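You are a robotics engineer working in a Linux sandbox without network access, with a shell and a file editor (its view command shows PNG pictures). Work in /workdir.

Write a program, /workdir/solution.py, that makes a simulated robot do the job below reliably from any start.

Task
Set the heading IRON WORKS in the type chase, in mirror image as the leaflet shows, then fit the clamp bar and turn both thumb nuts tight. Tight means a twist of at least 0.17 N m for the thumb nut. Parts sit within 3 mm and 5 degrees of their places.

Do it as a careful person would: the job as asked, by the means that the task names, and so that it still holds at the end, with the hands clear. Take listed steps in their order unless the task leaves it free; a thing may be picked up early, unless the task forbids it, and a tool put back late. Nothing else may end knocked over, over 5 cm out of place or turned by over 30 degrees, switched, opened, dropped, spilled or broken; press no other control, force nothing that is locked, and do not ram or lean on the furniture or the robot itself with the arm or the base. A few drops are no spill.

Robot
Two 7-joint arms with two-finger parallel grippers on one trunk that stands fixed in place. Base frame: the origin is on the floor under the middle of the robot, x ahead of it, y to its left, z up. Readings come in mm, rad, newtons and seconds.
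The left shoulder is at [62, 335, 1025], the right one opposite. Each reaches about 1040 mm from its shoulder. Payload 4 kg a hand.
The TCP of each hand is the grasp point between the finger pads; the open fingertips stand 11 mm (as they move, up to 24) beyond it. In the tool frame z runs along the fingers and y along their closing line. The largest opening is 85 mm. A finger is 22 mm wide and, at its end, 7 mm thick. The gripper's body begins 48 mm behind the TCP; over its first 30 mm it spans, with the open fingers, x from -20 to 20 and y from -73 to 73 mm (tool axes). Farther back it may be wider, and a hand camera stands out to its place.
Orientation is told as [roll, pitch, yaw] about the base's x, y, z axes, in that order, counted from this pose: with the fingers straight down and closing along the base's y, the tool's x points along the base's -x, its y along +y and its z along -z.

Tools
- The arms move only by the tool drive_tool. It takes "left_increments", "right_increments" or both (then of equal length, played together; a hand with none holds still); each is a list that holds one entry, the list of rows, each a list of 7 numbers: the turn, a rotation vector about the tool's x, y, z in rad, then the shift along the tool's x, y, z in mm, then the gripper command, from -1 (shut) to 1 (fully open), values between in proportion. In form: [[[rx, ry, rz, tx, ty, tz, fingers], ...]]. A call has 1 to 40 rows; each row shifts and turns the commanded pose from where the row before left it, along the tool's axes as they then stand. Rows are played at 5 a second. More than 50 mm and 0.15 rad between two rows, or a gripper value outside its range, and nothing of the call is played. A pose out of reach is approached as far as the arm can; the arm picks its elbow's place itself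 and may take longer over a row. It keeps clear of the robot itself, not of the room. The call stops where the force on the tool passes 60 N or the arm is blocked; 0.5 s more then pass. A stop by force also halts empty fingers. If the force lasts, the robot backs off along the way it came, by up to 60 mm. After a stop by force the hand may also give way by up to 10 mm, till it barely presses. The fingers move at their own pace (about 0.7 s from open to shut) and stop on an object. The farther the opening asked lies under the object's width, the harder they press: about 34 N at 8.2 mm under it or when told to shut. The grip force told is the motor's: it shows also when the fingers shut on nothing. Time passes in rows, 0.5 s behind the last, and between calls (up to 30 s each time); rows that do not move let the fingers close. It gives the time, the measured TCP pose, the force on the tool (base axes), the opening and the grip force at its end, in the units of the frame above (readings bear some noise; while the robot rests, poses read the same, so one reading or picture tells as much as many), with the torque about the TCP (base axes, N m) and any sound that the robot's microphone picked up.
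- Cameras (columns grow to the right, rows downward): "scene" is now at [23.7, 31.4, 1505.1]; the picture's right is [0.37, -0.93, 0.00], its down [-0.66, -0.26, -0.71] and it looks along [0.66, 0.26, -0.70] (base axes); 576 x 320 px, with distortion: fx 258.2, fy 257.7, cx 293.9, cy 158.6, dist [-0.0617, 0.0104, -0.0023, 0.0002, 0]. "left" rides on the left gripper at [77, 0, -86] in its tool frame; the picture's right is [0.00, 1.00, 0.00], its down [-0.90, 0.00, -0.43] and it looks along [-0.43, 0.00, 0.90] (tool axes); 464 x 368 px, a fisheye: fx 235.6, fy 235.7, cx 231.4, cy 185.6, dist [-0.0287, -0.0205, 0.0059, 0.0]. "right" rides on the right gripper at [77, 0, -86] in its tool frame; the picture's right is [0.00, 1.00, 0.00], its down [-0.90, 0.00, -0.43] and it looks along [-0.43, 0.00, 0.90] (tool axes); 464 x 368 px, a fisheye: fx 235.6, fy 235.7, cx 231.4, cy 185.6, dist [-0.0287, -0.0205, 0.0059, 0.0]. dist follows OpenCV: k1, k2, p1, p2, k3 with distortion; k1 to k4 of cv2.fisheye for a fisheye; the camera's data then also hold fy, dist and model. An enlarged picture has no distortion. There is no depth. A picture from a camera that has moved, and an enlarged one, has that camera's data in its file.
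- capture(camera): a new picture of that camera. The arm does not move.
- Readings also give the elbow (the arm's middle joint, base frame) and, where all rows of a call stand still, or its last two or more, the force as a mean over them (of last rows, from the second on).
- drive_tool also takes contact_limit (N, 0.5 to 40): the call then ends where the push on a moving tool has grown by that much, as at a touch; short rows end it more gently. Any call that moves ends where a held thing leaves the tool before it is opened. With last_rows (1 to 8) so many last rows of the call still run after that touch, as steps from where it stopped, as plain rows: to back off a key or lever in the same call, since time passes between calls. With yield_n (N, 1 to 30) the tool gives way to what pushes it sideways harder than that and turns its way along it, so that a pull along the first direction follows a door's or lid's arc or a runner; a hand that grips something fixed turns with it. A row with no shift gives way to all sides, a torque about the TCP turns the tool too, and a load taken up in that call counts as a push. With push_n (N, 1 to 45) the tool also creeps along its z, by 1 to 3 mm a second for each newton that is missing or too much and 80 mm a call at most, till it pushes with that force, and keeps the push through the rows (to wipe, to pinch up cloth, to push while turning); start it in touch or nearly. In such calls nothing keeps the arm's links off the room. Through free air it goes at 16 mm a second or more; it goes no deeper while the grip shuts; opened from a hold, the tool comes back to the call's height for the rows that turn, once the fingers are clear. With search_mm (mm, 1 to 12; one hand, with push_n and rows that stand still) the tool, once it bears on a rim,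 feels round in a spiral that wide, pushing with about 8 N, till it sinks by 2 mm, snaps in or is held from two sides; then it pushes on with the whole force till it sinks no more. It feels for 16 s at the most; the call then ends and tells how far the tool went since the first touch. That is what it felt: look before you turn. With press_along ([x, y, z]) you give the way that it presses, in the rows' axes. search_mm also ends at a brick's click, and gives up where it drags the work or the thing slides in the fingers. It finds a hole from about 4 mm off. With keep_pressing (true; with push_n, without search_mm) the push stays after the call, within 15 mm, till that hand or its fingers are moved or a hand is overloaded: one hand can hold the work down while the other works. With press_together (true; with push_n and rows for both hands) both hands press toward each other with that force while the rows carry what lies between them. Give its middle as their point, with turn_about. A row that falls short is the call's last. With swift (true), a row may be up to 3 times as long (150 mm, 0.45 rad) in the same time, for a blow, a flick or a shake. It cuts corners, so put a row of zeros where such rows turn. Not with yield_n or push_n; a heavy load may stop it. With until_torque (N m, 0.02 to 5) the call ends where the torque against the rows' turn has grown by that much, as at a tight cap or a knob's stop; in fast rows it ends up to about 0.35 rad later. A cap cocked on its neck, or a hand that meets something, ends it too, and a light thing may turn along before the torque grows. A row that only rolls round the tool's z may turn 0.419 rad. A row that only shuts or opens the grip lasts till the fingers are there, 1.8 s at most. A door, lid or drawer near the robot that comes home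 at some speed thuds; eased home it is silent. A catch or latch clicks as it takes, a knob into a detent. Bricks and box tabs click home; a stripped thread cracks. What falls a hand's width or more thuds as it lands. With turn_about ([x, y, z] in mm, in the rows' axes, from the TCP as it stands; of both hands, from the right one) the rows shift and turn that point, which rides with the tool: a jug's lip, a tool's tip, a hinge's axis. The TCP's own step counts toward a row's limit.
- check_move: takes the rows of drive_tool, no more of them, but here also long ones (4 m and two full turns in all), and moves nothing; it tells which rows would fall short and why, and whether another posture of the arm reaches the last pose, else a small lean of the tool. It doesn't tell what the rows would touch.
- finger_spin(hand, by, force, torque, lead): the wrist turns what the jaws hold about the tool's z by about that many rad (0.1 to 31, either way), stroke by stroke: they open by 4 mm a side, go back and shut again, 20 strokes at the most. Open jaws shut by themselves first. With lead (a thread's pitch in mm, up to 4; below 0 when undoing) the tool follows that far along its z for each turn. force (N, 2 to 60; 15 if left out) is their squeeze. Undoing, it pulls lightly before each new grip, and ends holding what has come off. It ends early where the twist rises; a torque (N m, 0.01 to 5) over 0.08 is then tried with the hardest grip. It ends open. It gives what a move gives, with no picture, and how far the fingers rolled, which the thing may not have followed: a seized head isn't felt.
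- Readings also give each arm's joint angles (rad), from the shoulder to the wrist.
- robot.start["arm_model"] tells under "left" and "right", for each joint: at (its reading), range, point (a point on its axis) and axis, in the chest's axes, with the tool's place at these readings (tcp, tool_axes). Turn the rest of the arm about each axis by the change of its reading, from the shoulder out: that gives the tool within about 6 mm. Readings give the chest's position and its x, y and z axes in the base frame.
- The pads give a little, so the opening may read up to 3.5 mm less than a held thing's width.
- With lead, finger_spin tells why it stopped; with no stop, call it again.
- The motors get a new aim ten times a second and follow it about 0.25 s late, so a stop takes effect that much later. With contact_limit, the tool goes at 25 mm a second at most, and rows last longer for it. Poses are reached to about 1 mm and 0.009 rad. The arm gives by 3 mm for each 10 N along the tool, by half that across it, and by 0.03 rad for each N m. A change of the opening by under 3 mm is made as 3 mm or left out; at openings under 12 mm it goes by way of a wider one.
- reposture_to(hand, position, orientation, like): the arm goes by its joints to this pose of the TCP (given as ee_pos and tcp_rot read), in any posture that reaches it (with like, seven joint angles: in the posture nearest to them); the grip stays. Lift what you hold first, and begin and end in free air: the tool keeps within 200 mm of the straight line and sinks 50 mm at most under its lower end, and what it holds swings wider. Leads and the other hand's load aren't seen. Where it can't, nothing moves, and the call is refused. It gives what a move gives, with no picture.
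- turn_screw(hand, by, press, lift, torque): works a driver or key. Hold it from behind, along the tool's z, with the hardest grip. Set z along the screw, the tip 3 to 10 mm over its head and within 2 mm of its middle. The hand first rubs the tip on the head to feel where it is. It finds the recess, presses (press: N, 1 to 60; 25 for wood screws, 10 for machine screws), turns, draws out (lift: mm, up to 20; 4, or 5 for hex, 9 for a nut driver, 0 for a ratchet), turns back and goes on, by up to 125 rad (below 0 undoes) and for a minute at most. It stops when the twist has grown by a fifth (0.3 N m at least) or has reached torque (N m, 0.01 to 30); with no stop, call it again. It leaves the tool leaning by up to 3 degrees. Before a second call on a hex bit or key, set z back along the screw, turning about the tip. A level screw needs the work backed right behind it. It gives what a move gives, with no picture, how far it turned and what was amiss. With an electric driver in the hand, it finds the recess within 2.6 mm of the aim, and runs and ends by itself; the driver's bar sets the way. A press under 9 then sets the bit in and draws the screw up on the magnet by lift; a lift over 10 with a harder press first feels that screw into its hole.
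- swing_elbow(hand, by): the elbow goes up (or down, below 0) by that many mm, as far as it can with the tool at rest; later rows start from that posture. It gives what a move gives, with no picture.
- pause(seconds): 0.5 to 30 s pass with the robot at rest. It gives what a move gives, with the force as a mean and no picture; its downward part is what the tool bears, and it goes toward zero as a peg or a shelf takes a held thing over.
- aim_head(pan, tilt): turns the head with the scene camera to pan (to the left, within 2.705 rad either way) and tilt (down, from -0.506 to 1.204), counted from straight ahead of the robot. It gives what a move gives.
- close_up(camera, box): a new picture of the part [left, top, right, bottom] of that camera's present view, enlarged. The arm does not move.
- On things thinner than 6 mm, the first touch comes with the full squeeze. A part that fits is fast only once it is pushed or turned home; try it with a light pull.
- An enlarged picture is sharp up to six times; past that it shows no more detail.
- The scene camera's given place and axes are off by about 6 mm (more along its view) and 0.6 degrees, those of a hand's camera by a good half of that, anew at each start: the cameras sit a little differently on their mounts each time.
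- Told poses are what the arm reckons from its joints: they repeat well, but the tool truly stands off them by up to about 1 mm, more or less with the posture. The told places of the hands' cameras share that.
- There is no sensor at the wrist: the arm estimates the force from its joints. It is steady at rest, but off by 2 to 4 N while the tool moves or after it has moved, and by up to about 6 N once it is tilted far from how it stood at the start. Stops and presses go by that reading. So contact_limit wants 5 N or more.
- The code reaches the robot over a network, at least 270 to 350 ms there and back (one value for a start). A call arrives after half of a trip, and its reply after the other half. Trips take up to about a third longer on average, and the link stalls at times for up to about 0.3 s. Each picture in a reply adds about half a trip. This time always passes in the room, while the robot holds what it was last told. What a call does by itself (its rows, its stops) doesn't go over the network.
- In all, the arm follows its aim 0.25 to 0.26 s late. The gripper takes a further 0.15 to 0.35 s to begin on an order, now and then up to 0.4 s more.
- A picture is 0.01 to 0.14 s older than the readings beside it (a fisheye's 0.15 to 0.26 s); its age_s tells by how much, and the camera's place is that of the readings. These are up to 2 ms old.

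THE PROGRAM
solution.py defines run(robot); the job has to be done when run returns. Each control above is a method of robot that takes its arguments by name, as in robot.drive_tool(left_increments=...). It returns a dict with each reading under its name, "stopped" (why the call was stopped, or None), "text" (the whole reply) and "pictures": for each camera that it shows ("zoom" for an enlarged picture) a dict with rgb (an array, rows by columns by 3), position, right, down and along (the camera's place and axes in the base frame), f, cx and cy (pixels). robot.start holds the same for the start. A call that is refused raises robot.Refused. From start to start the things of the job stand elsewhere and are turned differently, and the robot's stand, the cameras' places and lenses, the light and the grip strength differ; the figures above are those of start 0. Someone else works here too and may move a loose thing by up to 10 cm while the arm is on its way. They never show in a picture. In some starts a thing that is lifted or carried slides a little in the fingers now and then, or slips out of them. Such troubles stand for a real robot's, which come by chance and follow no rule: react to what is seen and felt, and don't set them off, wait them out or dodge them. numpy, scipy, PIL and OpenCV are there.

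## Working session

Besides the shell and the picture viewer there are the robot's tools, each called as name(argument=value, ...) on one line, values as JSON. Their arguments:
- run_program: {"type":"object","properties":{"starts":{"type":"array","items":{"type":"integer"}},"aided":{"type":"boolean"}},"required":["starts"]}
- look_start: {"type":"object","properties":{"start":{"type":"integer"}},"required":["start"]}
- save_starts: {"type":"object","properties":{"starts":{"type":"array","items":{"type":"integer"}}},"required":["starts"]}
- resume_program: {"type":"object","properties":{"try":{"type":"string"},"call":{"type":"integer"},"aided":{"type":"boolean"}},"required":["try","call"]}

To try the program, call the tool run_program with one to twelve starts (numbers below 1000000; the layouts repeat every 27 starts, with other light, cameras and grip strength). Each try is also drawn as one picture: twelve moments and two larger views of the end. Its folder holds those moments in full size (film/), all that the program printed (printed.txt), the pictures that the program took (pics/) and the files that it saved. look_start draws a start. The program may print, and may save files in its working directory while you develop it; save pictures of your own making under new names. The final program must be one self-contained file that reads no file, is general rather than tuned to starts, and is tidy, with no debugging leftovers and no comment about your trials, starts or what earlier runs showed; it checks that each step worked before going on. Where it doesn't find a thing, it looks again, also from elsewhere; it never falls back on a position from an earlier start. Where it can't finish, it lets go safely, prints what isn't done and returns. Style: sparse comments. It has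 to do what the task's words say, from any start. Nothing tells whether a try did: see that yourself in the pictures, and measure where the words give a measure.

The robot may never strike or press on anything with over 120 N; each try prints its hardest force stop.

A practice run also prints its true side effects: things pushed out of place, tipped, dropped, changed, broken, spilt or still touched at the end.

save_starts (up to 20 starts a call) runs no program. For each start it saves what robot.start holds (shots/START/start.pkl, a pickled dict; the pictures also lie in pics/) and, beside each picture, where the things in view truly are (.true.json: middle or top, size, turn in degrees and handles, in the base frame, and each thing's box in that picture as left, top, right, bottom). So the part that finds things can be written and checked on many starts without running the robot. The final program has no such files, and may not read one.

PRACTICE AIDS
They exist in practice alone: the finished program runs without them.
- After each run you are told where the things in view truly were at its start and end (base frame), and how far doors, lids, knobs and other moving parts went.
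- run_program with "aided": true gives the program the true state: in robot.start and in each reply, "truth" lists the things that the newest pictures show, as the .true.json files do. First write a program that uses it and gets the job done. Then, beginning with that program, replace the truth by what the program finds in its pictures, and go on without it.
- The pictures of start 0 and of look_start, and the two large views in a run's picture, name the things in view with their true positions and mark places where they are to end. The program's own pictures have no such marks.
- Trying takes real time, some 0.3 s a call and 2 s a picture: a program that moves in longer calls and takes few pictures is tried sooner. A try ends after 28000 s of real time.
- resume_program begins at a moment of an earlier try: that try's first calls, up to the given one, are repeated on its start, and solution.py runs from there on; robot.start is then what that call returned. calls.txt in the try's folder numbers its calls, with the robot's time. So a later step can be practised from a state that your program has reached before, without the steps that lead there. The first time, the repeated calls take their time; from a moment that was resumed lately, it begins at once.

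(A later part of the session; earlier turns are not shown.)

```bash
cd /workdir && wc -l src/*.py dev/*.py && cat src/a_geom.py
```

```text
  271 src/a_geom.py
  397 src/b_vision.py
  152 src/c_arm.py
  541 src/d_job.py
    6 dev/build.py
   43 dev/dbg.py
   58 dev/fitchase.py
   13 dev/geo.py
   19 dev/load.py
   27 dev/m2.py
   18 dev/m3.py
    7 dev/m4.py
   28 dev/meas.py
   11 dev/mont.py
   44 dev/plan.py
   28 dev/t1.py
   23 dev/t2.py
   81 dev/x1.py
   73 dev/xlib.py
 1840 total
"""Sets IRON WORKS in the type chase, fits the clamp bar and tightens both thumb nuts."""
import functools
import itertools

import cv2
import numpy as np
from numpy.linalg import inv, norm
from scipy import ndimage

PI = np.pi
EX, EY, EZ = np.eye(3)


# ---------------------------------------------------------------- poses (4 x 4, mm)

def rotation(vector):
    return cv2.Rodrigues(np.array(vector, float))[0]


def rotation_vector(matrix):
    return cv2.Rodrigues(np.array(matrix[:3, :3], float))[0].ravel()


def frame(position=(0, 0, 0), turn=(0, 0, 0)):
    pose = np.eye(4)
    pose[:3, :3] = rotation(turn)
    pose[:3, 3] = position
    return pose


def flat(x=0.0, y=0.0, z=0.0, yaw=0.0):
    return frame((x, y, z), (0, 0, yaw))


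def nudge(v):
    """A small motion: a shift in mm, then a turn in hundredths of a radian."""
    return frame(v[:3], np.asarray(v[3:6]) / 100)


def shifted(pose, offset):
    return frame(offset) @ pose


def raised(pose, height):
    return shifted(pose, (0, 0, height))


def apply(pose, points):
    return np.asarray(points, float) @ pose[:3, :3].T + pose[:3, 3]


def yaw_of(pose):
    return np.arctan2(pose[1, 0], pose[0, 0])


def tilt_of(pose):
    return np.arccos(np.clip(pose[2, 2], -1, 1))


def wrap(angle, period=2 * PI):
    return (angle + period / 2) % period - period / 2


def apart(a, b):
    return norm(a[:2, 3] - b[:2, 3])


def corners(box):
    return np.array(list(itertools.product(*zip(*box))), float)


def box_distance(points, box):
    return norm(np.maximum(0, np.maximum(np.subtract(box[0], points), points - np.array(box[1]))), axis=-1)


# ---------------------------------------------------------------- the parts

# Chase frame: on the table under its middle, x toward the end wall, y toward the first line.
FLOOR, RAIL_TOP, WALL, RAIL_END = 10.0, 20.0, 86.0, -40.4
RAIL_IN, RAIL_OUT, LINE_Y = 7.4, 37.6, 22.5
STUD_X, STUD_Y, STUD_TOP, PITCH = -74.0, 30.0, 30.0, 1.25
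HOLE_X = -8.0
LINES = ((LINE_Y, ("spacer", "I", "R", "O", "N", "spacer")), (-LINE_Y, ("W", "O", "R", "K", "S")))
WIDTHS = dict(I=13, R=22, O=26, N=28, W=36, K=24, S=20, E=18, M=32)
BODY, RELIEF = 20.0, 3.0
EITHER, BOTH, OUTLINE = 0, 1, 2


def arc(x, y, a, b, start, end, grow=0.0, power=2.0):
    t = np.radians(np.linspace(start, end, int(abs(end - start) / 12) + 2))
    c, s = (np.sign(v) * abs(v) ** (2 / power) for v in (np.cos(t), np.sin(t)))
    normal = np.stack([b * np.cos(t), a * np.sin(t)], 1)
    return list(np.stack([x + a * c, y + b * s], 1) + grow * normal / norm(normal, axis=1)[:, None])


def glyph_outlines():
    """The mirrored letters from above: outer contours anticlockwise, counters clockwise."""
    def half_turned(points):
        return points + [(-x, -y) for x, y in points]

    def mirrored(points):
        return points + [(-x, y) for x, y in points[::-1]]

    spine = arc(0, 5.4, 6.3, 5.4, -90, 160, 2.2) + arc(0, 5.4, 6.3, 5.4, 160, -90, -2.2)[:-1]
    return dict(
        I=[half_turned([(2.2, -13), (2.2, 13)])],
        R=[[(5.1, -13), (9.5, -13), (9.5, 13)] + arc(-1.1, 5, 8, 8, 90, 248)
           + [(-9.5, -13), (-4.4, -13), (0.8, -3), (5.1, -3)],
           [(5.1, 8.6), (5.1, 1.4)] + arc(-1.1, 5, 3.6, 3.6, 270, 90)],
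        O=[arc(0, 0, 11.5, 13, 0, 360, power=2.5)[1:], arc(0, 0, 7.1, 8.6, 360, 0, power=2.9)[1:]],
        N=[half_turned([(-12.5, -13), (-7.4, -13), (8.1, 6.6), (8.1, -13), (12.5, -13)])],
        W=[mirrored([(0.01, 4.9), (4.9, -13), (9.6, -13), (16.3, 13), (11.7, 13), (7.2, -4.3), (2.3, 13)])],
        K=[[(6.1, -13), (10.5, -13), (10.5, 13), (6.1, 13), (6.1, 2.1), (-3.9, 13), (-9.8, 13), (-0.2, 1.3),
            (-10.1, -13), (-4.6, -13), (3, -2.3), (6.1, -5.3)]],
        S=[half_turned(spine)],
        E=[[(-7.5, -13), (7.5, -13), (7.5, 13), (-7.5, 13), (-7.5, 8.6), (3.1, 8.6), (3.1, 2.2), (-5.3, 2.2),
            (-5.3, -2.2), (3.1, -2.2), (3.1, -8.6), (-7.5, -8.6)]],
        M=[mirrored([(2, -13), (10.1, 5.1), (10.1, -13), (14.5, -13), (14.5, 13), (8.8, 13), (0.01, -6.4)])])


class Shape:
    """Edge samples of a rigid part, each with the normals of the two faces that meet there."""

    def __init__(self, size, period=2 * PI):
        self.size = np.array(size, float)
        self.period = period
        self.box = (self.size * [-0.5, -0.5, 0], self.size * [0.5, 0.5, 1])
        self.solids = []
        self.samples = np.zeros((0, 14))

    def edge(self, a, b, face1, face2, rule=EITHER, weight=1.0, step=2.0):
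        a, b = np.array(a, float), np.array(b, float)
        length = norm(b - a)
        n = max(1, round(length / step))
        if length > 0.3:
            rest = [*(b - a) / length, *face1, *face2, rule, weight]
            self.samples = np.vstack([self.samples] + [[*(a + (b - a) * (i + 0.5) / n), *rest] for i in range(n)])

    def prism(self, contour, bottom, top, rule=EITHER, weight=1.0, step=2.0):
        for a, b in zip(contour, np.roll(contour, -1, 0)):
            side = np.array([b[1] - a[1], a[0] - b[0], 0]) / max(norm(np.subtract(a, b)), 1e-6)
            self.edge((*a, top), (*b, top), EZ, side, rule, weight, step)
            if bottom is not None:
                self.edge((*a, bottom), (*b, bottom), side, side, BOTH, weight, step)

    def cuboid(self, low, high, weight=1.0, step=2.0):
        ends = np.array([low, high], float)
        for k, i, j in itertools.product(range(3), (0, 1), (0, 1)):
            u, v = (k + 1) % 3, (k + 2) % 3
            line = ends.copy()
            line[:, u], line[:, v] = ends[i, u], ends[j, v]
            self.edge(*line, np.eye(3)[u] * (2 * i - 1), np.eye(3)[v] * (2 * j - 1), EITHER, weight, step)
        self.solids.append((low, high))


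def chase_shape():
    chase = Shape((200, 110, RAIL_TOP))
    top, lip, plate = RAIL_TOP, RAIL_TOP - 1.7, FLOOR - 1.6

    def edge(*args):
        chase.edge(*args, step=3.0)

    for s in (1, -1):
        edge((-100, 55 * s, 0), (100, 55 * s, 0), s * EY, s * EY, BOTH)
        edge((-100, 54.9 * s, plate), (RAIL_END, 54.9 * s, plate), EZ, s * EY)
        edge((RAIL_END, 54.9 * s, top), (100, 54.9 * s, top), EZ, s * EY)
        for y, side in ((RAIL_IN, s), (RAIL_OUT, -s)):
            slope = (EZ + side * EY) / np.sqrt(2)
            edge((RAIL_END, s * y, lip), (WALL, s * y, lip), slope, side * EY)
            edge((RAIL_END, s * y - 1.7 * side, top), (WALL, s * y - 1.7 * side, top), EZ, slope, EITHER, 0.3)
        for y0, y1 in ((0, 5.5), (40, 54)):
            edge((RAIL_END, s * y0, top), (RAIL_END, s * y1, top), EZ, -EX)
            edge((RAIL_END, s * y0, plate), (RAIL_END, s * y1, plate), EZ, -EX, BOTH, 0.5)
        edge((WALL - 0.5, s * 9, lip), (WALL - 0.5, s * 36, lip), (EZ - EX) / np.sqrt(2), -EX)
        edge((WALL + 1.4, s * 9, top), (WALL + 1.4, s * 36, top), EZ, (EZ - EX) / np.sqrt(2), EITHER, 0.5)
        edge((100 * s, -55, 0), (100 * s, 55, 0), s * EX, s * EX, BOTH)
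        chase.prism(arc(STUD_X, s * STUD_Y, 3, 3, 0, 360)[::2], None, STUD_TOP, EITHER, 0.3)
        chase.solids += [((RAIL_END, s * 46.4 - 8.6, 0), (100, s * 46.4 + 8.6, lip)),
                         ((STUD_X - 4, s * STUD_Y - 4, 0), (STUD_X + 4, s * STUD_Y + 4, STUD_TOP))]
    edge((-99.7, -55, plate), (-99.7, 55, plate), EZ, -EX)
    edge((99.9, -55, top), (99.9, 55, top), EZ, EX)
    chase.solids += [((-100, -55, 0), (100, 55, plate)), ((WALL, -55, 0), (100, 55, lip)),
                     ((RAIL_END, -RAIL_IN, 0), (100, RAIL_IN, lip))]
    return chase


def make_shapes():
    shapes = dict(chase=chase_shape(), spacer=Shape((19.5, 30, 19), PI), bar=Shape((46, 100, 10)),
                  nut=Shape((24, 24, 12), PI / 18))
    for letter, contours in GLYPHS.items():
        half = WIDTHS[letter] / 2
        block = shapes[letter] = Shape((2 * half, 30, BODY), PI if letter in "IONS" else 2 * PI)
        block.cuboid((0.1 - half, -14.9, 0), (half - 0.1, 14.9, BODY), 0.25)
        for contour in contours:
            block.prism(np.array(contour), BODY, BODY + RELIEF, OUTLINE, step=1.5)
    shapes["spacer"].cuboid((-9.6, -14.8, 0), (9.6, 14.8, 19), step=1.5)
    bar, nut = shapes["bar"], shapes["nut"]
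    bar.cuboid((-23, -49.8, 0), (23, 49.8, 10), step=3.0)
    bar.edge((20, -50, 10), (20, 50, 10), EZ, EZ, step=3.0)
    for s in (1, -1):
        bar.prism(arc(HOLE_X, s * STUD_Y, 4.5, 4.5, 360, 0), None, 10)
    nut.prism(arc(0, 0, 11.6, 11.6, 0, 360), 0, 12, step=1.2)
    nut.prism(arc(0, 0, 4.3, 4.3, 360, 0), None, 12)
    nut.solids.append(((-9, -9, 0), (9, 9, 12)))
    return shapes


GLYPHS = glyph_outlines()
SHAPES = make_shapes()


def height_of(kind):
    return STUD_TOP if kind == "chase" else SHAPES[kind].size[2] + RELIEF * (kind in GLYPHS)


def bounds(kind):
    low, high = SHAPES[kind].box
    return low, np.array([high[0], high[1], height_of(kind)])


class Part:
    def __init__(self, kind, pose, score=1.0):
        self.kind, self.pose, self.score = kind, pose, score
        self.shape = SHAPES[kind]


# ---------------------------------------------------------------- the hand

# Hand frame: at the TCP, z toward the wrist, y along the closing line, the camera on the side of -x.
TOOL_AXES = np.array([-1.0, 1.0, -1.0])
MOUNT = np.array([[0, 0.90283, 0.43, -77], [1, 0, 0, 0], [0, 0.43, -0.90283, 86.5], [0, 0, 0, 1.0]])
OPEN = 85.0


def fingertip(opening):
    """How far the fingertips stand beyond the TCP."""
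    return np.sqrt(57.0 ** 2 - (opening / 2 - 5.3) ** 2) - 32.4


def both_sides(box):
    (x0, y0, z0), (x1, y1, z1) = box
    return [box, ((x0, -y1, z0), (x1, -y0, z1))]


def gripper_boxes(opening):
    y, z = opening / 2, -fingertip(opening)
    return (both_sides(((-11, y, z), (11, y + 7, z + 37)))
            + both_sides(((-7.5, y + 7, z + 6.5), (7.5, y + 13.5, z + 45)))
            + both_sides(((-18, min(y, 17), z + 39), (18, y + 40, 70))) + [((-20, -73, 48), (20, 73, 75))])


@functools.cache
def hand_points(opening):
    """Points on the undersides of the fingers, the gripper's body and the camera."""
    boxes = gripper_boxes(opening) + [((-103, -25, 74), (55, 25, 120))]
    return np.array([(x, y, low[2]) for low, high in boxes for x in np.linspace(low[0], high[0], 7)
                     for y in np.linspace(low[1], high[1], 3 if high[1] - low[1] < 10 else 6)])


def pad_shape(opening):
    """The light side faces of the finger pads."""
    pads = Shape((1, 1, 1))
    y, z = opening / 2, -fingertip(opening)
    for s in (1, -1):
        for d in (1.6, 6.8):
            pads.edge((-11, s * (y + d), z + 5), (-11, s * (y + d), z + 34), -EX, -EX)
        for d in (1.8, 36.0):
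            pads.edge((-11, s * (y + 2.3), z + d), (-11, s * (y + 6.1), z + d), -EX, -EX, step=0.6)
    return pads
```

```bash
cd /workdir && cat src/b_vision.py
```

```text
# ---------------------------------------------------------------- pictures

class View:
    """An enlarged picture from a hand camera. arm.lens is that camera's offset from its told place."""

    def __init__(self, picture, arm):
        self.rgb = picture["rgb"].astype(np.float32)
        self.smooth = cv2.GaussianBlur(self.rgb, (0, 0), 0.7)
        self.K = np.array([[picture["f"], 0, picture["cx"]], [0, picture["f"], picture["cy"]], [0, 0, 1]])
        self.told = frame(picture["position"])
        u, _, v = np.linalg.svd(np.stack([picture[k] for k in ("right", "down", "along")], 1))
        self.told[:3, :3] = u @ v
        self.hand = self.told @ inv(MOUNT)
        self.arm, self.opening = arm, arm.opening
        self.wood = wood_colour(self.smooth)

    @property
    def camera(self):
        return self.told @ nudge(self.arm.lens)

    def pixels(self, points):
        q = points @ self.K.T
        return q[:, :2] / np.maximum(q[:, 2:], 1e-3)

    def gripper(self):
        return [(self.hand, box) for box in gripper_boxes(self.opening)]

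    def plan(self, plane, half, cover=(), step=1.0):
        """The picture as laid flat on a plane, and where that plane is in view."""
        to_camera = inv(self.camera)
        local = to_camera @ plane
        warp = self.K @ local[:3, [0, 1, 3]] @ np.array([[step, 0, -half], [0, step, -half], [0, 0, 1]])
        seen = np.ones(self.rgb.shape[:2], np.uint8)
        for pose, box in self.gripper() + list(cover):
            outline = cv2.convexHull(self.pixels(apply(to_camera @ pose, corners(box))).astype(np.int32))
            cv2.fillConvexPoly(seen, outline, 0)
        size = (int(2 * half / step) + 1,) * 2
        blur = cv2.GaussianBlur(self.rgb, (0, 0), max(0.4, 0.4 * step * self.K[0, 0] / abs(local[2, 3])))
        image = cv2.warpPerspective(blur, warp, size, flags=cv2.INTER_LINEAR | cv2.WARP_INVERSE_MAP,
                                    borderMode=cv2.BORDER_REPLICATE)
        seen = cv2.warpPerspective(cv2.erode(seen, np.ones((3, 3))), warp, size,
                                   flags=cv2.INTER_NEAREST | cv2.WARP_INVERSE_MAP)
        rows, columns = np.indices(size)
        return image, (seen > 0) & (warp[2, 0] * columns + warp[2, 1] * rows + warp[2, 2] > 0)


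def hues(rgb):
    log = np.log(rgb + 10)
    return log[..., 0] - log[..., 1], log[..., 1] - log[..., 2]


def wood_colour(rgb):
    pixels = rgb[::4, ::4].reshape(-1, 3)
    red, yellow = hues(pixels)
    warmth = red + yellow
    bright = pixels[:, 0] > 0.4 * np.percentile(pixels[:, 0], 90)
    return np.median(pixels[bright & (warmth >= 0.7 * np.percentile(warmth[bright], 85))], axis=0)


def features(image, wood):
    """Maps that are near 0 on the table and near 1 on each sort of part."""
    red, yellow = hues(image)
    wood_red, wood_yellow = hues(wood)
    red, yellow = red - wood_red, yellow - wood_yellow
    warm = np.clip(image[..., 0] - 0.8 * image[..., 2], 0, None) / (wood[0] - 0.8 * wood[2])
    cold = np.clip(-(red + yellow) / max(wood_red + wood_yellow, 0.3), -0.2, 1.3)
    return dict(ink=-np.log(warm + 0.35), cold=cold, red=np.clip(red / 0.25, -0.3, 1.2),
                yellow=np.clip((yellow - red) / 0.5, -0.3, 1.2), wood=(cold < 0.55) & (warm > 0.12))


# ---------------------------------------------------------------- fitting shapes to edges

def hidden(points, eye, box):
    way = eye - points
    way[abs(way) < 1e-9] = 1e-9
    a, b = (np.add(box[0], 0.35) - points) / way, (np.subtract(box[1], 0.35) - points) / way
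    near, far = np.minimum(a, b).max(1), np.maximum(a, b).min(1)
    return (near < far) & (far > 0) & (near < 1)


def visible_samples(view, shape, local, cover):
    """local: the shape's pose in the camera frame; cover: (pose, box) pairs that may hide it."""
    s = shape.samples
    eye = inv(local)[:3, 3]
    way = eye - s[:, :3]
    way /= norm(way, axis=1)[:, None]
    one, two = (way * s[:, 6:9]).sum(1), (way * s[:, 9:12]).sum(1)
    keep = np.choose(s[:, 12].astype(int),
                     [np.maximum(one, two) > 0.1, np.minimum(one, two) > 0.1, (one > 0.1) & (two <= 0.1)])
    uv = view.pixels(apply(local, s[:, :3]))
    keep &= (uv > 4).all(1) & (uv < np.array(view.rgb.shape[1::-1]) - 5).all(1)
    s = s[keep]
    for box in shape.solids:
        s = s[~hidden(s[:, :3], eye, box)]
    for pose, box in cover:
        there = inv(pose) @ view.camera
        s = s[~hidden(apply(there @ local, s[:, :3]), there[:3, 3], box)]
    return s


def find_edges(view, uv, normal, reach):
    """Offset (pixels) and strength of the best colour step across each predicted edge point."""
    offsets = np.arange(-np.ceil(reach) - 2, np.ceil(reach) + 2.1, 0.5)
    profile = 0
    for side in (-2, -1, 0, 1, 2):
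        at = (uv + side * normal[:, ::-1] * [-1, 1])[:, None] + offsets[None, :, None] * normal[:, None]
        profile = profile + cv2.remap(view.smooth, at.astype(np.float32), None, cv2.INTER_LINEAR,
                                      borderMode=cv2.BORDER_REPLICATE) / 5
    slope = norm(profile[:, 2:] - profile[:, :-2], axis=2) / (profile[:, 1:-1].mean(2) + 40)
    peaks = slope[:, 1:-1] * (slope[:, 1:-1] > slope[:, :-2]) * (slope[:, 1:-1] >= slope[:, 2:])
    best = (np.sqrt(peaks) * np.exp(-(offsets[2:-2] / reach) ** 2)).argmax(1)
    rows = np.arange(len(uv))
    a, b, c = (slope[rows, best + k] for k in range(3))
    fine = np.clip(0.25 * (a - c) / np.minimum(a - 2 * b + c, -1e-9), -0.25, 0.25)
    return offsets[best + 2] + fine, peaks[rows, best]


def fit(sights, spread, reaches, start=0.0):
    """Robust least squares on edges. A sight is (view, shape, x -> pose in the camera frame, cover).

    Returns x and the share of the visible edges that were found.
    """
    spread = np.array(spread, float)
    x = start + np.zeros(len(spread))
    for reach in reaches:
        system, side = np.diag(spread ** -2), -x / spread ** 2
        found, expected = 0.0, 8.0
        for view, shape, place, cover in sights:
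            local = place(x)
            s = visible_samples(view, shape, local, cover)
            if not len(s):
                continue
            points = apply(local, s[:, :3])
            scale = view.K[0, 0] / np.median(points[:, 2])
            uv = view.pixels(points)
            normal = (view.pixels(apply(local, s[:, :3] + 0.1 * s[:, 3:6])) - uv)[:, ::-1] * [1, -1]
            normal /= norm(normal, axis=1)[:, None] + 1e-9
            window = max(reach * scale, 1.5)
            offset, strength = find_edges(view, uv, normal, window)
            sure = s[:, 13] * np.clip(strength / 0.05 - 0.2, 0, 1)
            weight = sure / (1 + (offset / (0.45 * window)) ** 2) ** 2 / max(0.25 * scale, 0.7) ** 2
            jacobian = np.stack([((view.pixels(apply(place(x + d), s[:, :3])) - uv) * normal).sum(1) / 0.01
                                 for d in 0.01 * np.eye(len(x))], 1)
            system += jacobian.T @ (jacobian * weight[:, None])
            side += jacobian.T @ (weight * offset)
            found += (sure * (abs(offset) < max(0.35 * scale, 0.8))).sum()
            expected += s[:, 13].sum()
        x = x + np.linalg.solve(system, side)
    return x, found / expected


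def best_fit(sights, spread, starts, coarse, fine):
    """Fits from several starts, as an edge is easily taken for its neighbour."""
    trials = sorted((fit(sights, spread, coarse, start) for start in starts), key=lambda trial: -trial[1])
    return max((fit(sights, spread, fine, x) for x, _ in trials[:3]), key=lambda trial: trial[1])


ON_TABLE = (5, 5, 0.05, 0.02, 0.02, 10)
UNKNOWN_HEIGHT = (5, 5, 10, 0.02, 0.02, 10)
REACHES = (2.5, 2.0, 1.5, 1.0, 0.7, 0.6)


def refine(views, kind, pose, spread=ON_TABLE, cover=(), reaches=REACHES, middle=None, starts=()):
    """The pose that fits the pictures best, and how well. spread is along and about the axes of middle."""
    if middle is None:
        middle = pose @ flat(z=SHAPES[kind].size[2])
    back = inv(middle) @ pose

    def sight(view):
        base = inv(view.camera) @ middle
        return view, SHAPES[kind], lambda x: base @ nudge(x) @ back, view.gripper() + list(cover)

    sights = [sight(view) for view in views]
    x, quality = best_fit(sights, spread, starts, reaches[:4], reaches[3:]) if len(starts) else fit(sights, spread, reaches)
    return middle @ nudge(x) @ back, quality


# ---------------------------------------------------------------- finding parts

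def draw(contours, yaw, half, step=1.0):
    size = int(2 * half / step) + 1
    canvas = np.zeros((3 * size, 3 * size), np.uint8)
    turn = rotation((0, 0, yaw))[:2, :2]
    cv2.fillPoly(canvas, [np.rint(((np.array(c) @ turn.T + half) / step * 3 + 1) * 16).astype(np.int32)
                          for c in contours], 255, shift=4)
    return cv2.resize(canvas, (size, size), interpolation=cv2.INTER_AREA).astype(np.float32) / 255


def footprint(kind, grow=0.0):
    x, y = SHAPES[kind].size[:2] / 2 + grow
    return np.array(arc(0, 0, x, y, 0, 360) if kind == "nut" else [(-x, -y), (x, -y), (x, y), (-x, y)])


class Templates:
    """A stack of weighted patterns, correlated with a map round a point."""

    def __init__(self, labels, patterns, weights, step=1.0):
        self.labels, self.step, self.size = labels, step, len(patterns[0])
        pattern = np.array([cv2.GaussianBlur(p, (0, 0), 0.6).ravel() for p in patterns])
        self.weight = np.array([w.ravel() for w in weights])
        self.first, self.second = self.weight * pattern, self.weight * pattern ** 2

    def match(self, feature, seen, centre, search):
        """For each kind: (correlation, contrast, kind, yaw, pixel) of its best placing."""
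        span = (self.size + 2 * search,) * 2
        centre = np.rint(centre)
        mask = cv2.getRectSubPix(np.pad(seen, 1).astype(np.float32), span, tuple(centre + 1))
        value = cv2.getRectSubPix(feature.astype(np.float32), span, tuple(centre)) * mask
        m, v = (np.lib.stride_tricks.sliding_window_view(a, (self.size,) * 2).reshape(-1, self.size ** 2).T
                for a in (mask, value))
        n, t, f = self.weight @ m + 1e-3, self.first @ m, self.weight @ v
        cross = self.first @ v - t * f / n
        pattern_variance = self.second @ m - t * t / n + 1e-3
        score = cross / np.sqrt(np.maximum(pattern_variance * (self.weight @ (v * v) - f * f / n), 0) + 1e-3)
        score *= np.clip(n / self.weight.sum(1)[:, None] / 0.4 - 1, 0, 1)
        best = {}
        for i, j in enumerate(score.argmax(1)):
            kind, yaw = self.labels[i]
            if kind not in best or score[i, j] > best[kind][0]:
                at = centre + np.array(divmod(j, 2 * search + 1))[::-1] - search
                best[kind] = (score[i, j], cross[i, j] / pattern_variance[i, j], kind, yaw, at)
        return sorted(best.values(), key=lambda hit: -hit[0])


def letter_templates():
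    labels = [(k, yaw) for k in GLYPHS for yaw in np.arange(0, SHAPES[k].period - 0.01, PI / 30)]
    return Templates(labels, [draw(GLYPHS[k], yaw, 24) for k, yaw in labels],
                     [draw([footprint(k, 3 if k == "I" else 1.5)], yaw, 24) for k, yaw in labels])


def silhouette_templates(kind, slant, step):
    """slant: how far the foot of a part appears from its top, per mm of height."""
    size = SHAPES[kind].size
    half = step * np.ceil((norm(size[:2]) / 2 + norm(slant) * size[2] + 5 * step) / step)
    turns = [0] if kind == "nut" else np.arange(0, PI, PI / (36 if kind == "spacer" else 60))
    patterns, weights = [], []
    for yaw in turns:
        top = footprint(kind) @ rotation((0, 0, yaw))[:2, :2].T
        hull = cv2.convexHull(np.vstack([top, top + slant * size[2]]).astype(np.float32))[:, 0]
        patterns.append(draw([hull], 0, half, step))
        weights.append(cv2.dilate(patterns[-1], cv2.getStructuringElement(cv2.MORPH_ELLIPSE, (11, 11))))
        if kind == "chase":
            weights[-1] -= draw([footprint(kind, -14)], yaw, half, step)
    return Templates([(kind, yaw) for yaw in turns], patterns, weights, step)


LETTERS = letter_templates()
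# kind: feature, map step, least correlation, least contrast
LOOKS = dict(spacer=("red", 1.0, 0.6, 0.3), nut=("yellow", 1.0, 0.55, 0.25), bar=("cold", 2.0, 0.65, 0.4),
             chase=("cold", 4.0, 0.7, 0.5), letter=("ink", 1.0, 0.62, 0.2))


def peaks_of(response, least, spacing):
    top = (response == ndimage.maximum_filter(response, spacing)) & (response > least)
    return sorted(np.argwhere(top)[:, ::-1].astype(float), key=lambda p: -response[int(p[1]), int(p[0])])


def find(view, sort, around, radius, cover=(), table=None, spread=ON_TABLE):
    """Upright parts of one sort within radius of a pose on the plane that they stand on, best first."""
    name, step, least, contrast = LOOKS[sort]
    size = SHAPES["W" if sort == "letter" else sort].size
    top = size[2] + (RELIEF / 2 if sort == "letter" else 0)
    half = step * np.ceil((radius + norm(size[:2]) / 2 + 25) / step)
    plane = around @ flat(z=top)
    image, seen = view.plan(plane, half, cover, step)
    maps = features(image, view.wood)
    feature = maps[name]

    def mean(values, sigma):
        return (cv2.GaussianBlur((values * seen).astype(np.float32), (0, 0), sigma / step)
                / (cv2.GaussianBlur(seen.astype(np.float32), (0, 0), sigma / step) + 0.05))

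    if sort == "letter":
        response, floor = mean(feature - mean(feature, 16), 5), 0.05
    else:
        response, floor = mean(feature, size[0] / 4 if sort != "chase" else 40), 0.7 * contrast
    among_wood = mean(maps["wood"], max(18, size[0])) > 0.35
    eye = (inv(plane) @ view.camera)[:3, 3]
    parts = []
    for peak in peaks_of(response * among_wood * seen, floor, int(max(13, size[0] / 2) / step))[:40]:
        spot = peak * step - half
        if norm(spot) > radius + size[0] / 3 or (table and not table.margin(apply(around, (*spot, 0)))):
            continue
        templates = LETTERS if sort == "letter" else silhouette_templates(
            sort, (eye[:2] - spot) / (eye[2] + size[2]), step)
        hits = templates.match(feature, seen, peak, 8 if sort in ("letter", "spacer", "nut") else 10)
        options = []
        for score, strength, kind, yaw, at in hits[:3]:
            if score > max(least, hits[0][0] - 0.1) and strength > contrast:
                for turn in (0, PI) if sort in ("bar", "chase") else (0,):
                    pose, quality = refine([view], kind, around @ flat(*(at * step - half), 0, yaw + turn), spread,
                                           cover, (1.5 * step,) * 2 + REACHES[1:])
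                    options.append(Part(kind, pose, (score + quality) / 2))
        parts += sorted(options, key=lambda part: -part.score)[:1]
    return distinct([part for part in parts if sort != "letter" or inked(view, part)])


def inked(view, part):
    """Tells a letter on a light face from a shadow of much the same shape."""
    image, _ = view.plan(part.pose @ flat(z=BODY + 2), 20)
    ink = features(image, view.wood)["ink"]
    glyph = draw(GLYPHS[part.kind], 0, 20)
    face = ink[(draw([footprint(part.kind, -0.5)], 0, 20) > 0.5) & (cv2.dilate(glyph, np.ones((3, 3))) < 0.3)].mean()
    return face < (0.03 if part.kind == "I" else 0.3) and ink[glyph > 0.9].mean() > face + 0.45


def overlap(a, b):
    def inside(p, q):
        return box_distance((inv(q.pose) @ p.pose)[:3, 3] * [1, 1, 0], q.shape.box) < p.shape.size[:2].min() / 2 - 3
    return inside(a, b) or inside(b, a)


def distinct(parts):
    kept = []
    for part in sorted(parts, key=lambda p: -p.score):
        if not any(overlap(part, other) for other in kept):
            kept.append(part)
    return kept


def sort_of(kind):
    return "letter" if kind in GLYPHS else kind


def table_level(views, aims):
    """The height at which neighbouring pictures of the table agree best."""
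    def texture(view, plane):
        image, seen = view.plan(plane, 120, step=3.0)
        grey = np.log(image.mean(2) + 20)
        return np.clip(grey - cv2.GaussianBlur(grey, (0, 0), 3), -0.1, 0.1), seen

    def agreement(z):
        total = 0.0
        for i in range(len(views) - 1):
            plane = flat(*(aims[i] + aims[i + 1])[:2] / 2, z)
            (a, seen_a), (b, seen_b) = texture(views[i], plane), texture(views[i + 1], plane)
            a, b = a[seen_a & seen_b], b[seen_a & seen_b]
            total += a @ b / (norm(a) * norm(b) + 1)
        return total

    return max(aims[0][2] + np.arange(-120, 121, 6), key=agreement)


def calibrate(arm, pad_views, chase_views=(), chase=np.eye(4)):
    """Finds how the camera sits on its mount, and the chase with it."""
    def chase_at(x):
        return chase @ nudge([*x[6:9], 0, 0, x[9]])

    def sight(view):
        return view, SHAPES["chase"], lambda x: inv(view.told @ nudge(x[:6])) @ chase_at(x), view.gripper()

    pads = [(view, pad_shape(view.opening), lambda x: inv(MOUNT @ nudge(x[:6])), []) for view in pad_views]
    starts = itertools.product((-6, -2, 2, 6), (-6, -2, 2, 6), (-8, 0, 8))
    shift, quality = best_fit([(view, shape, lambda x: inv(MOUNT @ frame(x)), []) for view, shape, _, _ in pads],
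                              (6, 6, 8), starts, (2.5, 2, 1.5, 1), (1, 0.7, 0.6))
    x = np.pad(shift, (0, 7))
    if chase_views:
        sights = [sight(view) for view in chase_views]
        spread = np.array([5, 5, 6, 0.6, 0.6, 0.6, 8, 8, 10, 5])
        starts = [x + np.pad(guess, (6, 1)) for guess in itertools.product((-4, 0, 4), repeat=3)]
        x, quality = best_fit(pads + sights, spread, starts, (3, 2.5, 2, 1.5, 1), (1.5, 1, 1, 0.7, 0.6, 0.6))
    arm.lens = x[:6]
    return chase_at(x), quality


class Table:
    """Where the table top is bare or holds only parts, and how far that is from what stands behind it."""
    STEP, HALF = 4.0, 700.0

    def __init__(self, views, middle, chase):
        self.middle = middle
        wood = False
        for view in views:
            image, seen = view.plan(middle, self.HALF, step=self.STEP)
            maps = features(image, view.wood)
            wood = wood | (seen & maps["wood"] & (maps["cold"] < 0.3))
        top = cv2.morphologyEx(wood.astype(np.uint8), cv2.MORPH_OPEN, np.ones((3, 3)))
        cv2.fillConvexPoly(top, self.cells(apply(chase, np.pad(footprint("chase", 8), ((0, 0), (0, 1))))), 1)
        labels = ndimage.label(top)[0]
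        top = (labels == labels[tuple(self.cells(chase[:3, 3])[::-1])]).astype(np.uint8)
        top = ndimage.binary_fill_holes(cv2.morphologyEx(top, cv2.MORPH_CLOSE, np.ones((13, 13))))
        self.inside = ndimage.distance_transform_edt(top) * self.STEP
        behind = ~top & np.maximum.accumulate(top, axis=1)
        self.room = (ndimage.distance_transform_edt(~behind) - ndimage.distance_transform_edt(behind)) * self.STEP

    def cells(self, points):
        at = (np.asarray(points)[..., :2] - self.middle[:2, 3] + self.HALF) / self.STEP
        return np.clip(np.rint(at), 0, 2 * self.HALF / self.STEP).astype(np.int32)

    def margin(self, points):
        return self.inside[tuple(self.cells(points).T[::-1])]

    def room_at(self, points):
        """Leaflet stands recede from their feet, so there is a little more room higher up."""
        return self.room[tuple(self.cells(points).T[::-1])] + np.minimum(0.25 * (points[:, 2] - self.middle[2, 3]), 25)
```

```bash
cd /workdir && cat src/c_arm.py && cat dev/build.py dev/dbg.py dev/load.py dev/plan.py
```

```text
# ---------------------------------------------------------------- the arms

SHOULDERS = dict(left=np.array([62.0, 335, 1025]), right=np.array([62.0, -335, 1025]))
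UPPER_ARM, FOREARM, WRIST, STRETCH = 421.0, 314.0, 309.5, 722.0


class Trouble(Exception):
    pass


def split(pose):
    """A hand's pose as its heading and its lean about its own level axes."""
    yaw = np.arctan2(pose[1, 0] - pose[0, 1], pose[0, 0] + pose[1, 1])
    return yaw, rotation_vector(flat(yaw=-yaw) @ pose)


def joined(position, yaw, lean=(0, 0, 0)):
    return flat(*position, yaw) @ frame(turn=lean)


def along(start, end, pose):
    """The pose on the straight way from start to end that is nearest to a pose."""
    way = end[:3, 3] - start[:3, 3]
    return shifted(end, way * (way @ (pose[:3, 3] - end[:3, 3])) / (way @ way + 1e-9))


class Arm:
    """One arm. Its poses are those of the hand frame, as the hand's camera tells them."""

    def __init__(self, robot, side):
        self.robot, self.side, self.shoulder = robot, side, SHOULDERS[side]
        self.optics = robot.start["pictures"][side]
        self.lens, self.offset = np.zeros(6), np.zeros(3)
        self.read(robot.start)
        self.aim, self.gap = self.pose, min(self.opening, OPEN)

    def read(self, reply):
        self.reply = reply
        roll, pitch, yaw = reply[self.side + "_tcp_rot"]
        self.told = (flat(*reply[self.side + "_ee_pos"], yaw) @ frame(turn=(0, pitch, 0)) @ frame(turn=(roll, 0, 0)))
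        self.opening = reply[self.side + "_opening"]
        self.squeeze = reply[self.side + "_finger_force"]
        self.force = np.array(reply[self.side + "_ft_force"])
        self.roll = reply[self.side + "_joint angles"][6]
        return reply["stopped"]

    @property
    def pose(self):
        return shifted(self.told, self.offset)

    def wrist(self, pose):
        return apply(pose, (0, 0, WRIST)) - self.shoulder

    def bearing(self, point):
        return np.arctan2(point[1] - self.shoulder[1], point[0] - self.shoulder[0])

    def twist(self, pose):
        """About how far the last joint stands from the middle of its range."""
        return wrap(split(pose)[0] - self.bearing(pose[:3, 3]) + PI)

    def slack(self, pose):
        """Positive where the arm reaches a pose with some room in every joint."""
        wrist = self.wrist(pose)
        distance = norm(wrist)
        cosine = (FOREARM ** 2 + distance ** 2 - UPPER_ARM ** 2) / (2 * FOREARM * distance)
        dip = np.arccos(np.clip(cosine, -1, 1)) - np.arcsin(wrist[2] / distance)
        bend = np.arctan2(pose[2, 2], -pose[:2, 2] @ wrist[:2] / norm(wrist[:2])) - dip
        return min(STRETCH - distance, 100 * (bend - 0.35), 100 * (PI - 0.45 - abs(self.twist(pose))))

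    def drawn_in(self, pose):
        wrist = self.wrist(pose)
        level = np.sqrt((STRETCH + 5) ** 2 - wrist[2] ** 2)
        return shifted(pose, -wrist * [1, 1, 0] * max(0, 1 - level / norm(wrist[:2])))

    def rows(self, targets, step, turn):
        """The drive rows through the targets, turning the way that the last joint has room for."""
        rows, pose = [], self.aim
        sign = -1 if self.side == "left" else 1
        twist = sign * self.roll + wrap(self.twist(pose) - sign * self.roll)
        for target in targets:
            (yaw, lean), (_, end_lean) = split(pose), split(target)
            start, way = pose[:3, 3], target[:3, 3] - pose[:3, 3]
            swing = self.twist(target) - twist + self.bearing(target[:3, 3]) - self.bearing(start)
            twist = self.twist(target)
            n = int(max(norm(way) / step, (abs(swing) + norm(end_lean - lean)) / turn)) + 1
            for t in np.arange(1, n + 1) / n:
                there = joined(start + t * way, yaw + t * swing, lean + t * (end_lean - lean))
                there = self.drawn_in(there) if t < 1 else there
                change, pose = inv(pose) @ there, there
                rows.append([*rotation_vector(change) * TOOL_AXES, *change[:3, 3] * TOOL_AXES])
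        return rows

    def play(self, tool, rows, **options):
        rows = [[float(v) for v in (*row, 2 * self.gap / OPEN - 1)] for row in rows]
        return tool(**{self.side + "_increments": [rows]}, **options)

    def drive(self, *targets, step=36.0, turn=0.14, settle=2, **options):
        """Returns why the arm stopped short, or None."""
        rows = self.rows(targets, step, turn) + [[0] * 6] * settle
        for i in range(0, len(rows), 40):
            stopped = self.read(self.play(self.robot.drive_tool, rows[i:i + 40], **options))
            if stopped:
                self.aim = along(self.aim, targets[0], self.pose) if "row's line" in stopped else self.pose
                return stopped
        self.aim = targets[-1] if targets else self.aim

    def arrived(self):
        """After a move through free air: evens out the aim with the reading, and tells whether they agree."""
        miss = inv(self.aim) @ self.pose
        shift, turn = miss[:3, 3], rotation_vector(miss)
        self.aim = self.aim @ frame(0.25 * shift, 0.25 * turn) if norm(shift) < 3 and norm(turn) < 0.03 else self.pose
        return norm(shift) < 8 and norm(turn) < 0.08

    def move(self, *targets, **options):
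        """A move through free air, which has to arrive."""
        stopped = self.drive(*targets, **options)
        if stopped or not self.arrived():
            raise Trouble(f"the {self.side} arm did not get where it was sent ({stopped or 'out of reach'})")

    def fingers(self, gap):
        self.gap = float(np.clip(gap, 0, OPEN))
        self.drive(settle=1)

    def look(self, points):
        """An enlarged picture that shows these points."""
        q = apply(inv(self.pose @ MOUNT), points)
        radius = norm(q[:, :2], axis=1) + 1e-6
        angle = np.minimum(np.arctan2(radius, q[:, 2]), 0.8)
        angle *= np.polyval([*self.optics["dist"][::-1], 1], angle ** 2)
        uv = q[:, :2] * (angle / radius * self.optics["f"])[:, None] + [self.optics["cx"], self.optics["cy"]]
        box = np.clip([uv.min(0), uv.max(0) + 1], 0, np.array(self.optics["rgb"].shape[1::-1]) - 1)
        view = View(self.robot.close_up(camera=self.side, box=[int(v) for v in box.ravel()])["pictures"]["zoom"], self)
        offset = view.hand[:3, 3] - self.told[:3, 3]
        self.aim, self.offset = shifted(self.aim, offset - self.offset), offset
        return view

    def look_round(self, point, angle):
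        """An enlarged picture that spans this angle to each side of a point."""
        camera = self.pose @ MOUNT
        reach = np.tan(angle) * norm(point - camera[:3, 3])
        return self.look([point + s * reach * camera[:3, k] for k in (0, 1) for s in (1, -1)])

    def viewpoint(self, point, distance, twist=0.0, lean=0.0):
        """A pose with the camera aimed at a point, leaning toward the shoulder as far as the reach needs."""
        bearing = self.bearing(point)
        upright = flat(yaw=bearing + PI + twist)
        upright[:3, 3] = -apply(upright @ MOUNT, (0, 0, distance))
        poses = [frame(point, a * np.array([np.sin(bearing), -np.cos(bearing), 0])) @ upright
                 for a in np.arange(lean, 1.0, 0.03)]
        return next((p for p in poses if norm(self.wrist(p)) < STRETCH - 15), self.drawn_in(poses[-1]))


import glob,sys
extra=sys.argv[1:]
s=''.join(open(f).read() for f in sorted(glob.glob('/workdir/src/[a-y]_*.py'))).rstrip()+'\n'
for f in extra: s+='\n\n'+open(f).read()
open('/workdir/solution.py','w').write(s)
compile(s,'solution.py','exec'); print(len(s.splitlines()),'lines')
import pickle, sys, time, traceback
np.set_printoptions(precision=2, suppress=True, linewidth=220)
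LOG=[]; OUT=open('trace.txt','w')
def tr(*a): print(*a,file=OUT,flush=True)
def kind_of(n): return {'type chase':'chase','spacing block':'spacer','clamp bar':'bar','thumb nut':'nut'}.get(n, n[7].upper() if n.startswith('letter') else None)
class Spy:
    def __init__(s,r): s.r=r; s.start=r.start; s.Refused=r.Refused; s.n=0; s.job=None
    def __getattr__(s,n):
        def f(**k):
            r=getattr(s.r,n)(**k); s.n+=1
            fr=sys._getframe(1); st=[]
            while fr:
                if fr.f_code.co_name not in ('play','drive','move','look','look_round','run','attempt','fit','w','<module>','_run','bear','<genexpr>') and fr.f_code.co_filename==sys._getframe(0).f_code.co_filename: st.append(fr.f_code.co_name)
                fr=fr.f_back
            tag='<'.join(st[:3]); j=s.job
            if n=='close_up':
                a=j.left if k['camera']=='left' else j.right; p=dict(r['pictures']['zoom']); p['rgb']=cv2.imencode('.png',p['rgb'])[1]
                LOG.append(dict(n=s.n,tag=tag,pic=p,truth=r.get('truth'),opening=a.opening,side=a.side,lens=a.lens.copy(),chase=j.chase,level=j.level,done=len(j.done),held=j.held and (j.held.kind,j.grasp.grip),loose=[(p.kind,p.pose,p.score) for p in j.loose]))
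                tr(s.n,'pic',len(LOG)-1,tag)
            elif n!='check_move':
                h='left' if 'left_increments' in k or k.get('hand')=='left' else 'right'
                snd=[l for l in r['text'].split('\n') if 'sound' in l.lower() or 'heard' in l.lower()]
                tr(s.n,tag,h[0],'t',r['clock'],r[h+'_ee_pos'],'F',r[h+'_ft_force'],'op',r[h+'_opening'],'q7',round(r[h+'_joint angles'][6],1),(r['stopped'] or '')[:70],*snd,*[f'{q}={r[q]}' for q in ('fingers rolled','strokes') if q in r])
            return r
        return f
def _wrap(name,after):
    old=getattr(Job,name)
    def w(self,*a,**k):
        r=old(self,*a,**k); after(self,r,*a,**k); return r
    setattr(Job,name,w)
_wrap('survey',lambda j,r:tr('SURVEY level',round(j.level,2),'lens',j.left.lens,[(p.kind,*map(int,p.pose[:2,3]),round(float(p.score),2)) for p in j.loose]))
if hasattr(Job,'report'): _wrap('report',lambda j,r,s,off,q:tr('REPORT',s.name,off[:3,3],round(yaw_of(off)*100,1),'q',round(q,2)))
_print=print
def print(*a,**k):
    _print(*a,**k)
    if 'file' not in k: _print('PRINT',*a,file=OUT,flush=True)
_run=run; _init=Job.__init__
def _i(self,robot): _init(self,robot); robot.job=self
Job.__init__=_i
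def run(robot):
    t=time.time(); c=time.process_time()
    try: _run(Spy(robot))
    finally: pickle.dump(LOG,open('log.pkl','wb')); tr('real',round(time.time()-t),'cpu',round(time.process_time()-c))
import glob,pickle,time,json,types
G={}
for f in sorted(glob.glob('/workdir/src/[a-y]_*.py')): exec(compile(open(f).read(),f,'exec'),G)
globals().update({k:v for k,v in G.items() if not k.startswith('__')})
np.set_printoptions(precision=2,suppress=True,linewidth=200)
def kind_of(n): return {'type chase':'chase','spacing block':'spacer','clamp bar':'bar','thumb nut':'nut'}.get(n, n[7].upper() if n.startswith('letter') else None)
def mkarm(e=None,op=85): return types.SimpleNamespace(lens=np.zeros(6) if e is None else np.array(e,float),opening=op)
def overlay(view,items,z=2,cover=()):
    im=cv2.resize((255*(view.rgb/255)**.7).astype(np.uint8),None,fx=z,fy=z,interpolation=cv2.INTER_CUBIC)
    for shape,pose in items:
        local=inv(view.camera)@pose; s=visible_samples(view,shape,local,cover)
        for uv in view.pixels(apply(local,s[:,:3])): cv2.circle(im,tuple(int(q) for q in (uv+.5)*z),1,(0,255,0),-1)
    return im[...,::-1].copy()
def loadlog(d):
    L=pickle.load(open(glob.glob(f'/workdir/runs/{d}*/log.pkl')[0] if '/' not in d else d,'rb'))
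    for e in L:
        if e.get('pic') is not None and e['pic']['rgb'].ndim<3: e['pic']['rgb']=cv2.imdecode(e['pic']['rgb'],1)
    return L
def viewof(e,lens=None): return View(e['pic'],mkarm(e['lens'] if lens is None else lens,e['opening']))
import sys; sys.path.insert(0,'dev')
from load import *
def layout(n):
    T={}
    for f in glob.glob(f'/workdir/shots/{n}/**/*.true.json',recursive=True):
        t=json.load(open(f)); t=t.get('things',t) if isinstance(t,dict) else t
        for q in t: T[(q['name'],round(q['centre'][0]),round(q['centre'][1]))]=q
    P=[Part(kind_of(t['name']),flat(*t['centre'][:2],740,np.radians(t['yaw']))) for t in T.values() if kind_of(t['name'])]
    for k,x in (('E',690),('M',770)):
        if not any(p.kind==k for p in P): P.append(Part(k,flat(x,560,740,-PI/2)))
    return P
class FJob(Job):
    def __init__(s,n,rng=None):
        st=pickle.load(open(f'/workdir/shots/{n}/start.pkl','rb')); Job.__init__(s,types.SimpleNamespace(start=st))
        P=layout(n); s.chase=[p for p in P if p.kind=='chase'][0].pose; s.loose=[p for p in P if p.kind!='chase']; s.level=740.; s.ev=[]; s.c0=s.chase.copy()
        t=Table.__new__(Table); t.middle=flat(690,220,740); Y,X=np.mgrid[-700:701:4,-700:701:4]; X=X+690; Y=Y+220
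        xb=max(858,max([p.pose[0,3] for p in s.loose if p.pose[1,3]>237])+38)
        top=(X>485)&(Y<790)&~((X>xb)&(Y>250))&~((X>868)&(Y>-184)&(Y<=250))&(X<1000)
        t.inside=ndimage.distance_transform_edt(top)*4; b=~top&np.maximum.accumulate(top,axis=1); t.room=(ndimage.distance_transform_edt(~b)-ndimage.distance_transform_edt(b))*4; s.table=t; s.active=s.left
        if rng is not None:
            for p in s.loose:
                if p.kind in 'EM' or rng.random()>.3: continue
                for _ in range(20):
                    a=rng.uniform(0,2*PI); q=flat(*(p.pose[:2,3]+rng.uniform(30,100)*np.array([np.cos(a),np.sin(a)])),740,rng.uniform(-PI,PI)); r=norm(p.shape.size[:2])/2
                    if t.margin(q[:3,3])>r+10 and all(box_distance(apply(inv(o),q[:3,3]),b)>r+8 for o,b in s.obstacles(p)): p.pose=q; break
    def recheck(s,part,g): s.active=g.arm; return True
    def pick(s,part,g): s.loose.remove(part); s.held,s.grasp=part,g
    def put_down(s,pose):
        l=split(s.grasp.grip)[1][1]; s.ev.append(f'{s.held.kind[:3]}{s.grasp.arm.side[0].upper()}{l:.1f}'); s.held.pose=pose; s.loose.append(s.held); s.held=None
    def drag_chase(s,g,way): s.chase=shifted(s.chase,way); s.ev.append(f'CH{norm(way):.0f}')
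    def seek(s,*a): raise Trouble('seek')
    def carry(s,pose): assert s.left.slack(pose@s.grasp.grip)>-1,'bad grip'
    def line_up(s,step): pass
    def fit_block(s,step): s.held=None
    fit_bar=fit_nut=fit_block
    def attempt(s,step): s.fit(step)
    def survey(s): pass
if __name__=='__main__':
    seed=int(sys.argv[1]); N=[int(a) for a in sys.argv[2:]] or range(27)
    for n in N:
        j=FJob(n,np.random.default_rng(seed*100+n) if seed else None); t=time.time()
        try: j.run(); r='ok'
        except Trouble as e: st=j.steps[len(j.done)]; r=f'FAIL {st.name}: {e} {[(*p.pose[:2,3].round(),round(np.degrees(yaw_of(p.pose)))) for p in j.loose if p.kind==st.kind]}'.replace('np.float64','')
        if r!='ok' or not seed: print(n,r,' '.join(j.ev),round(time.time()-t,1))
```

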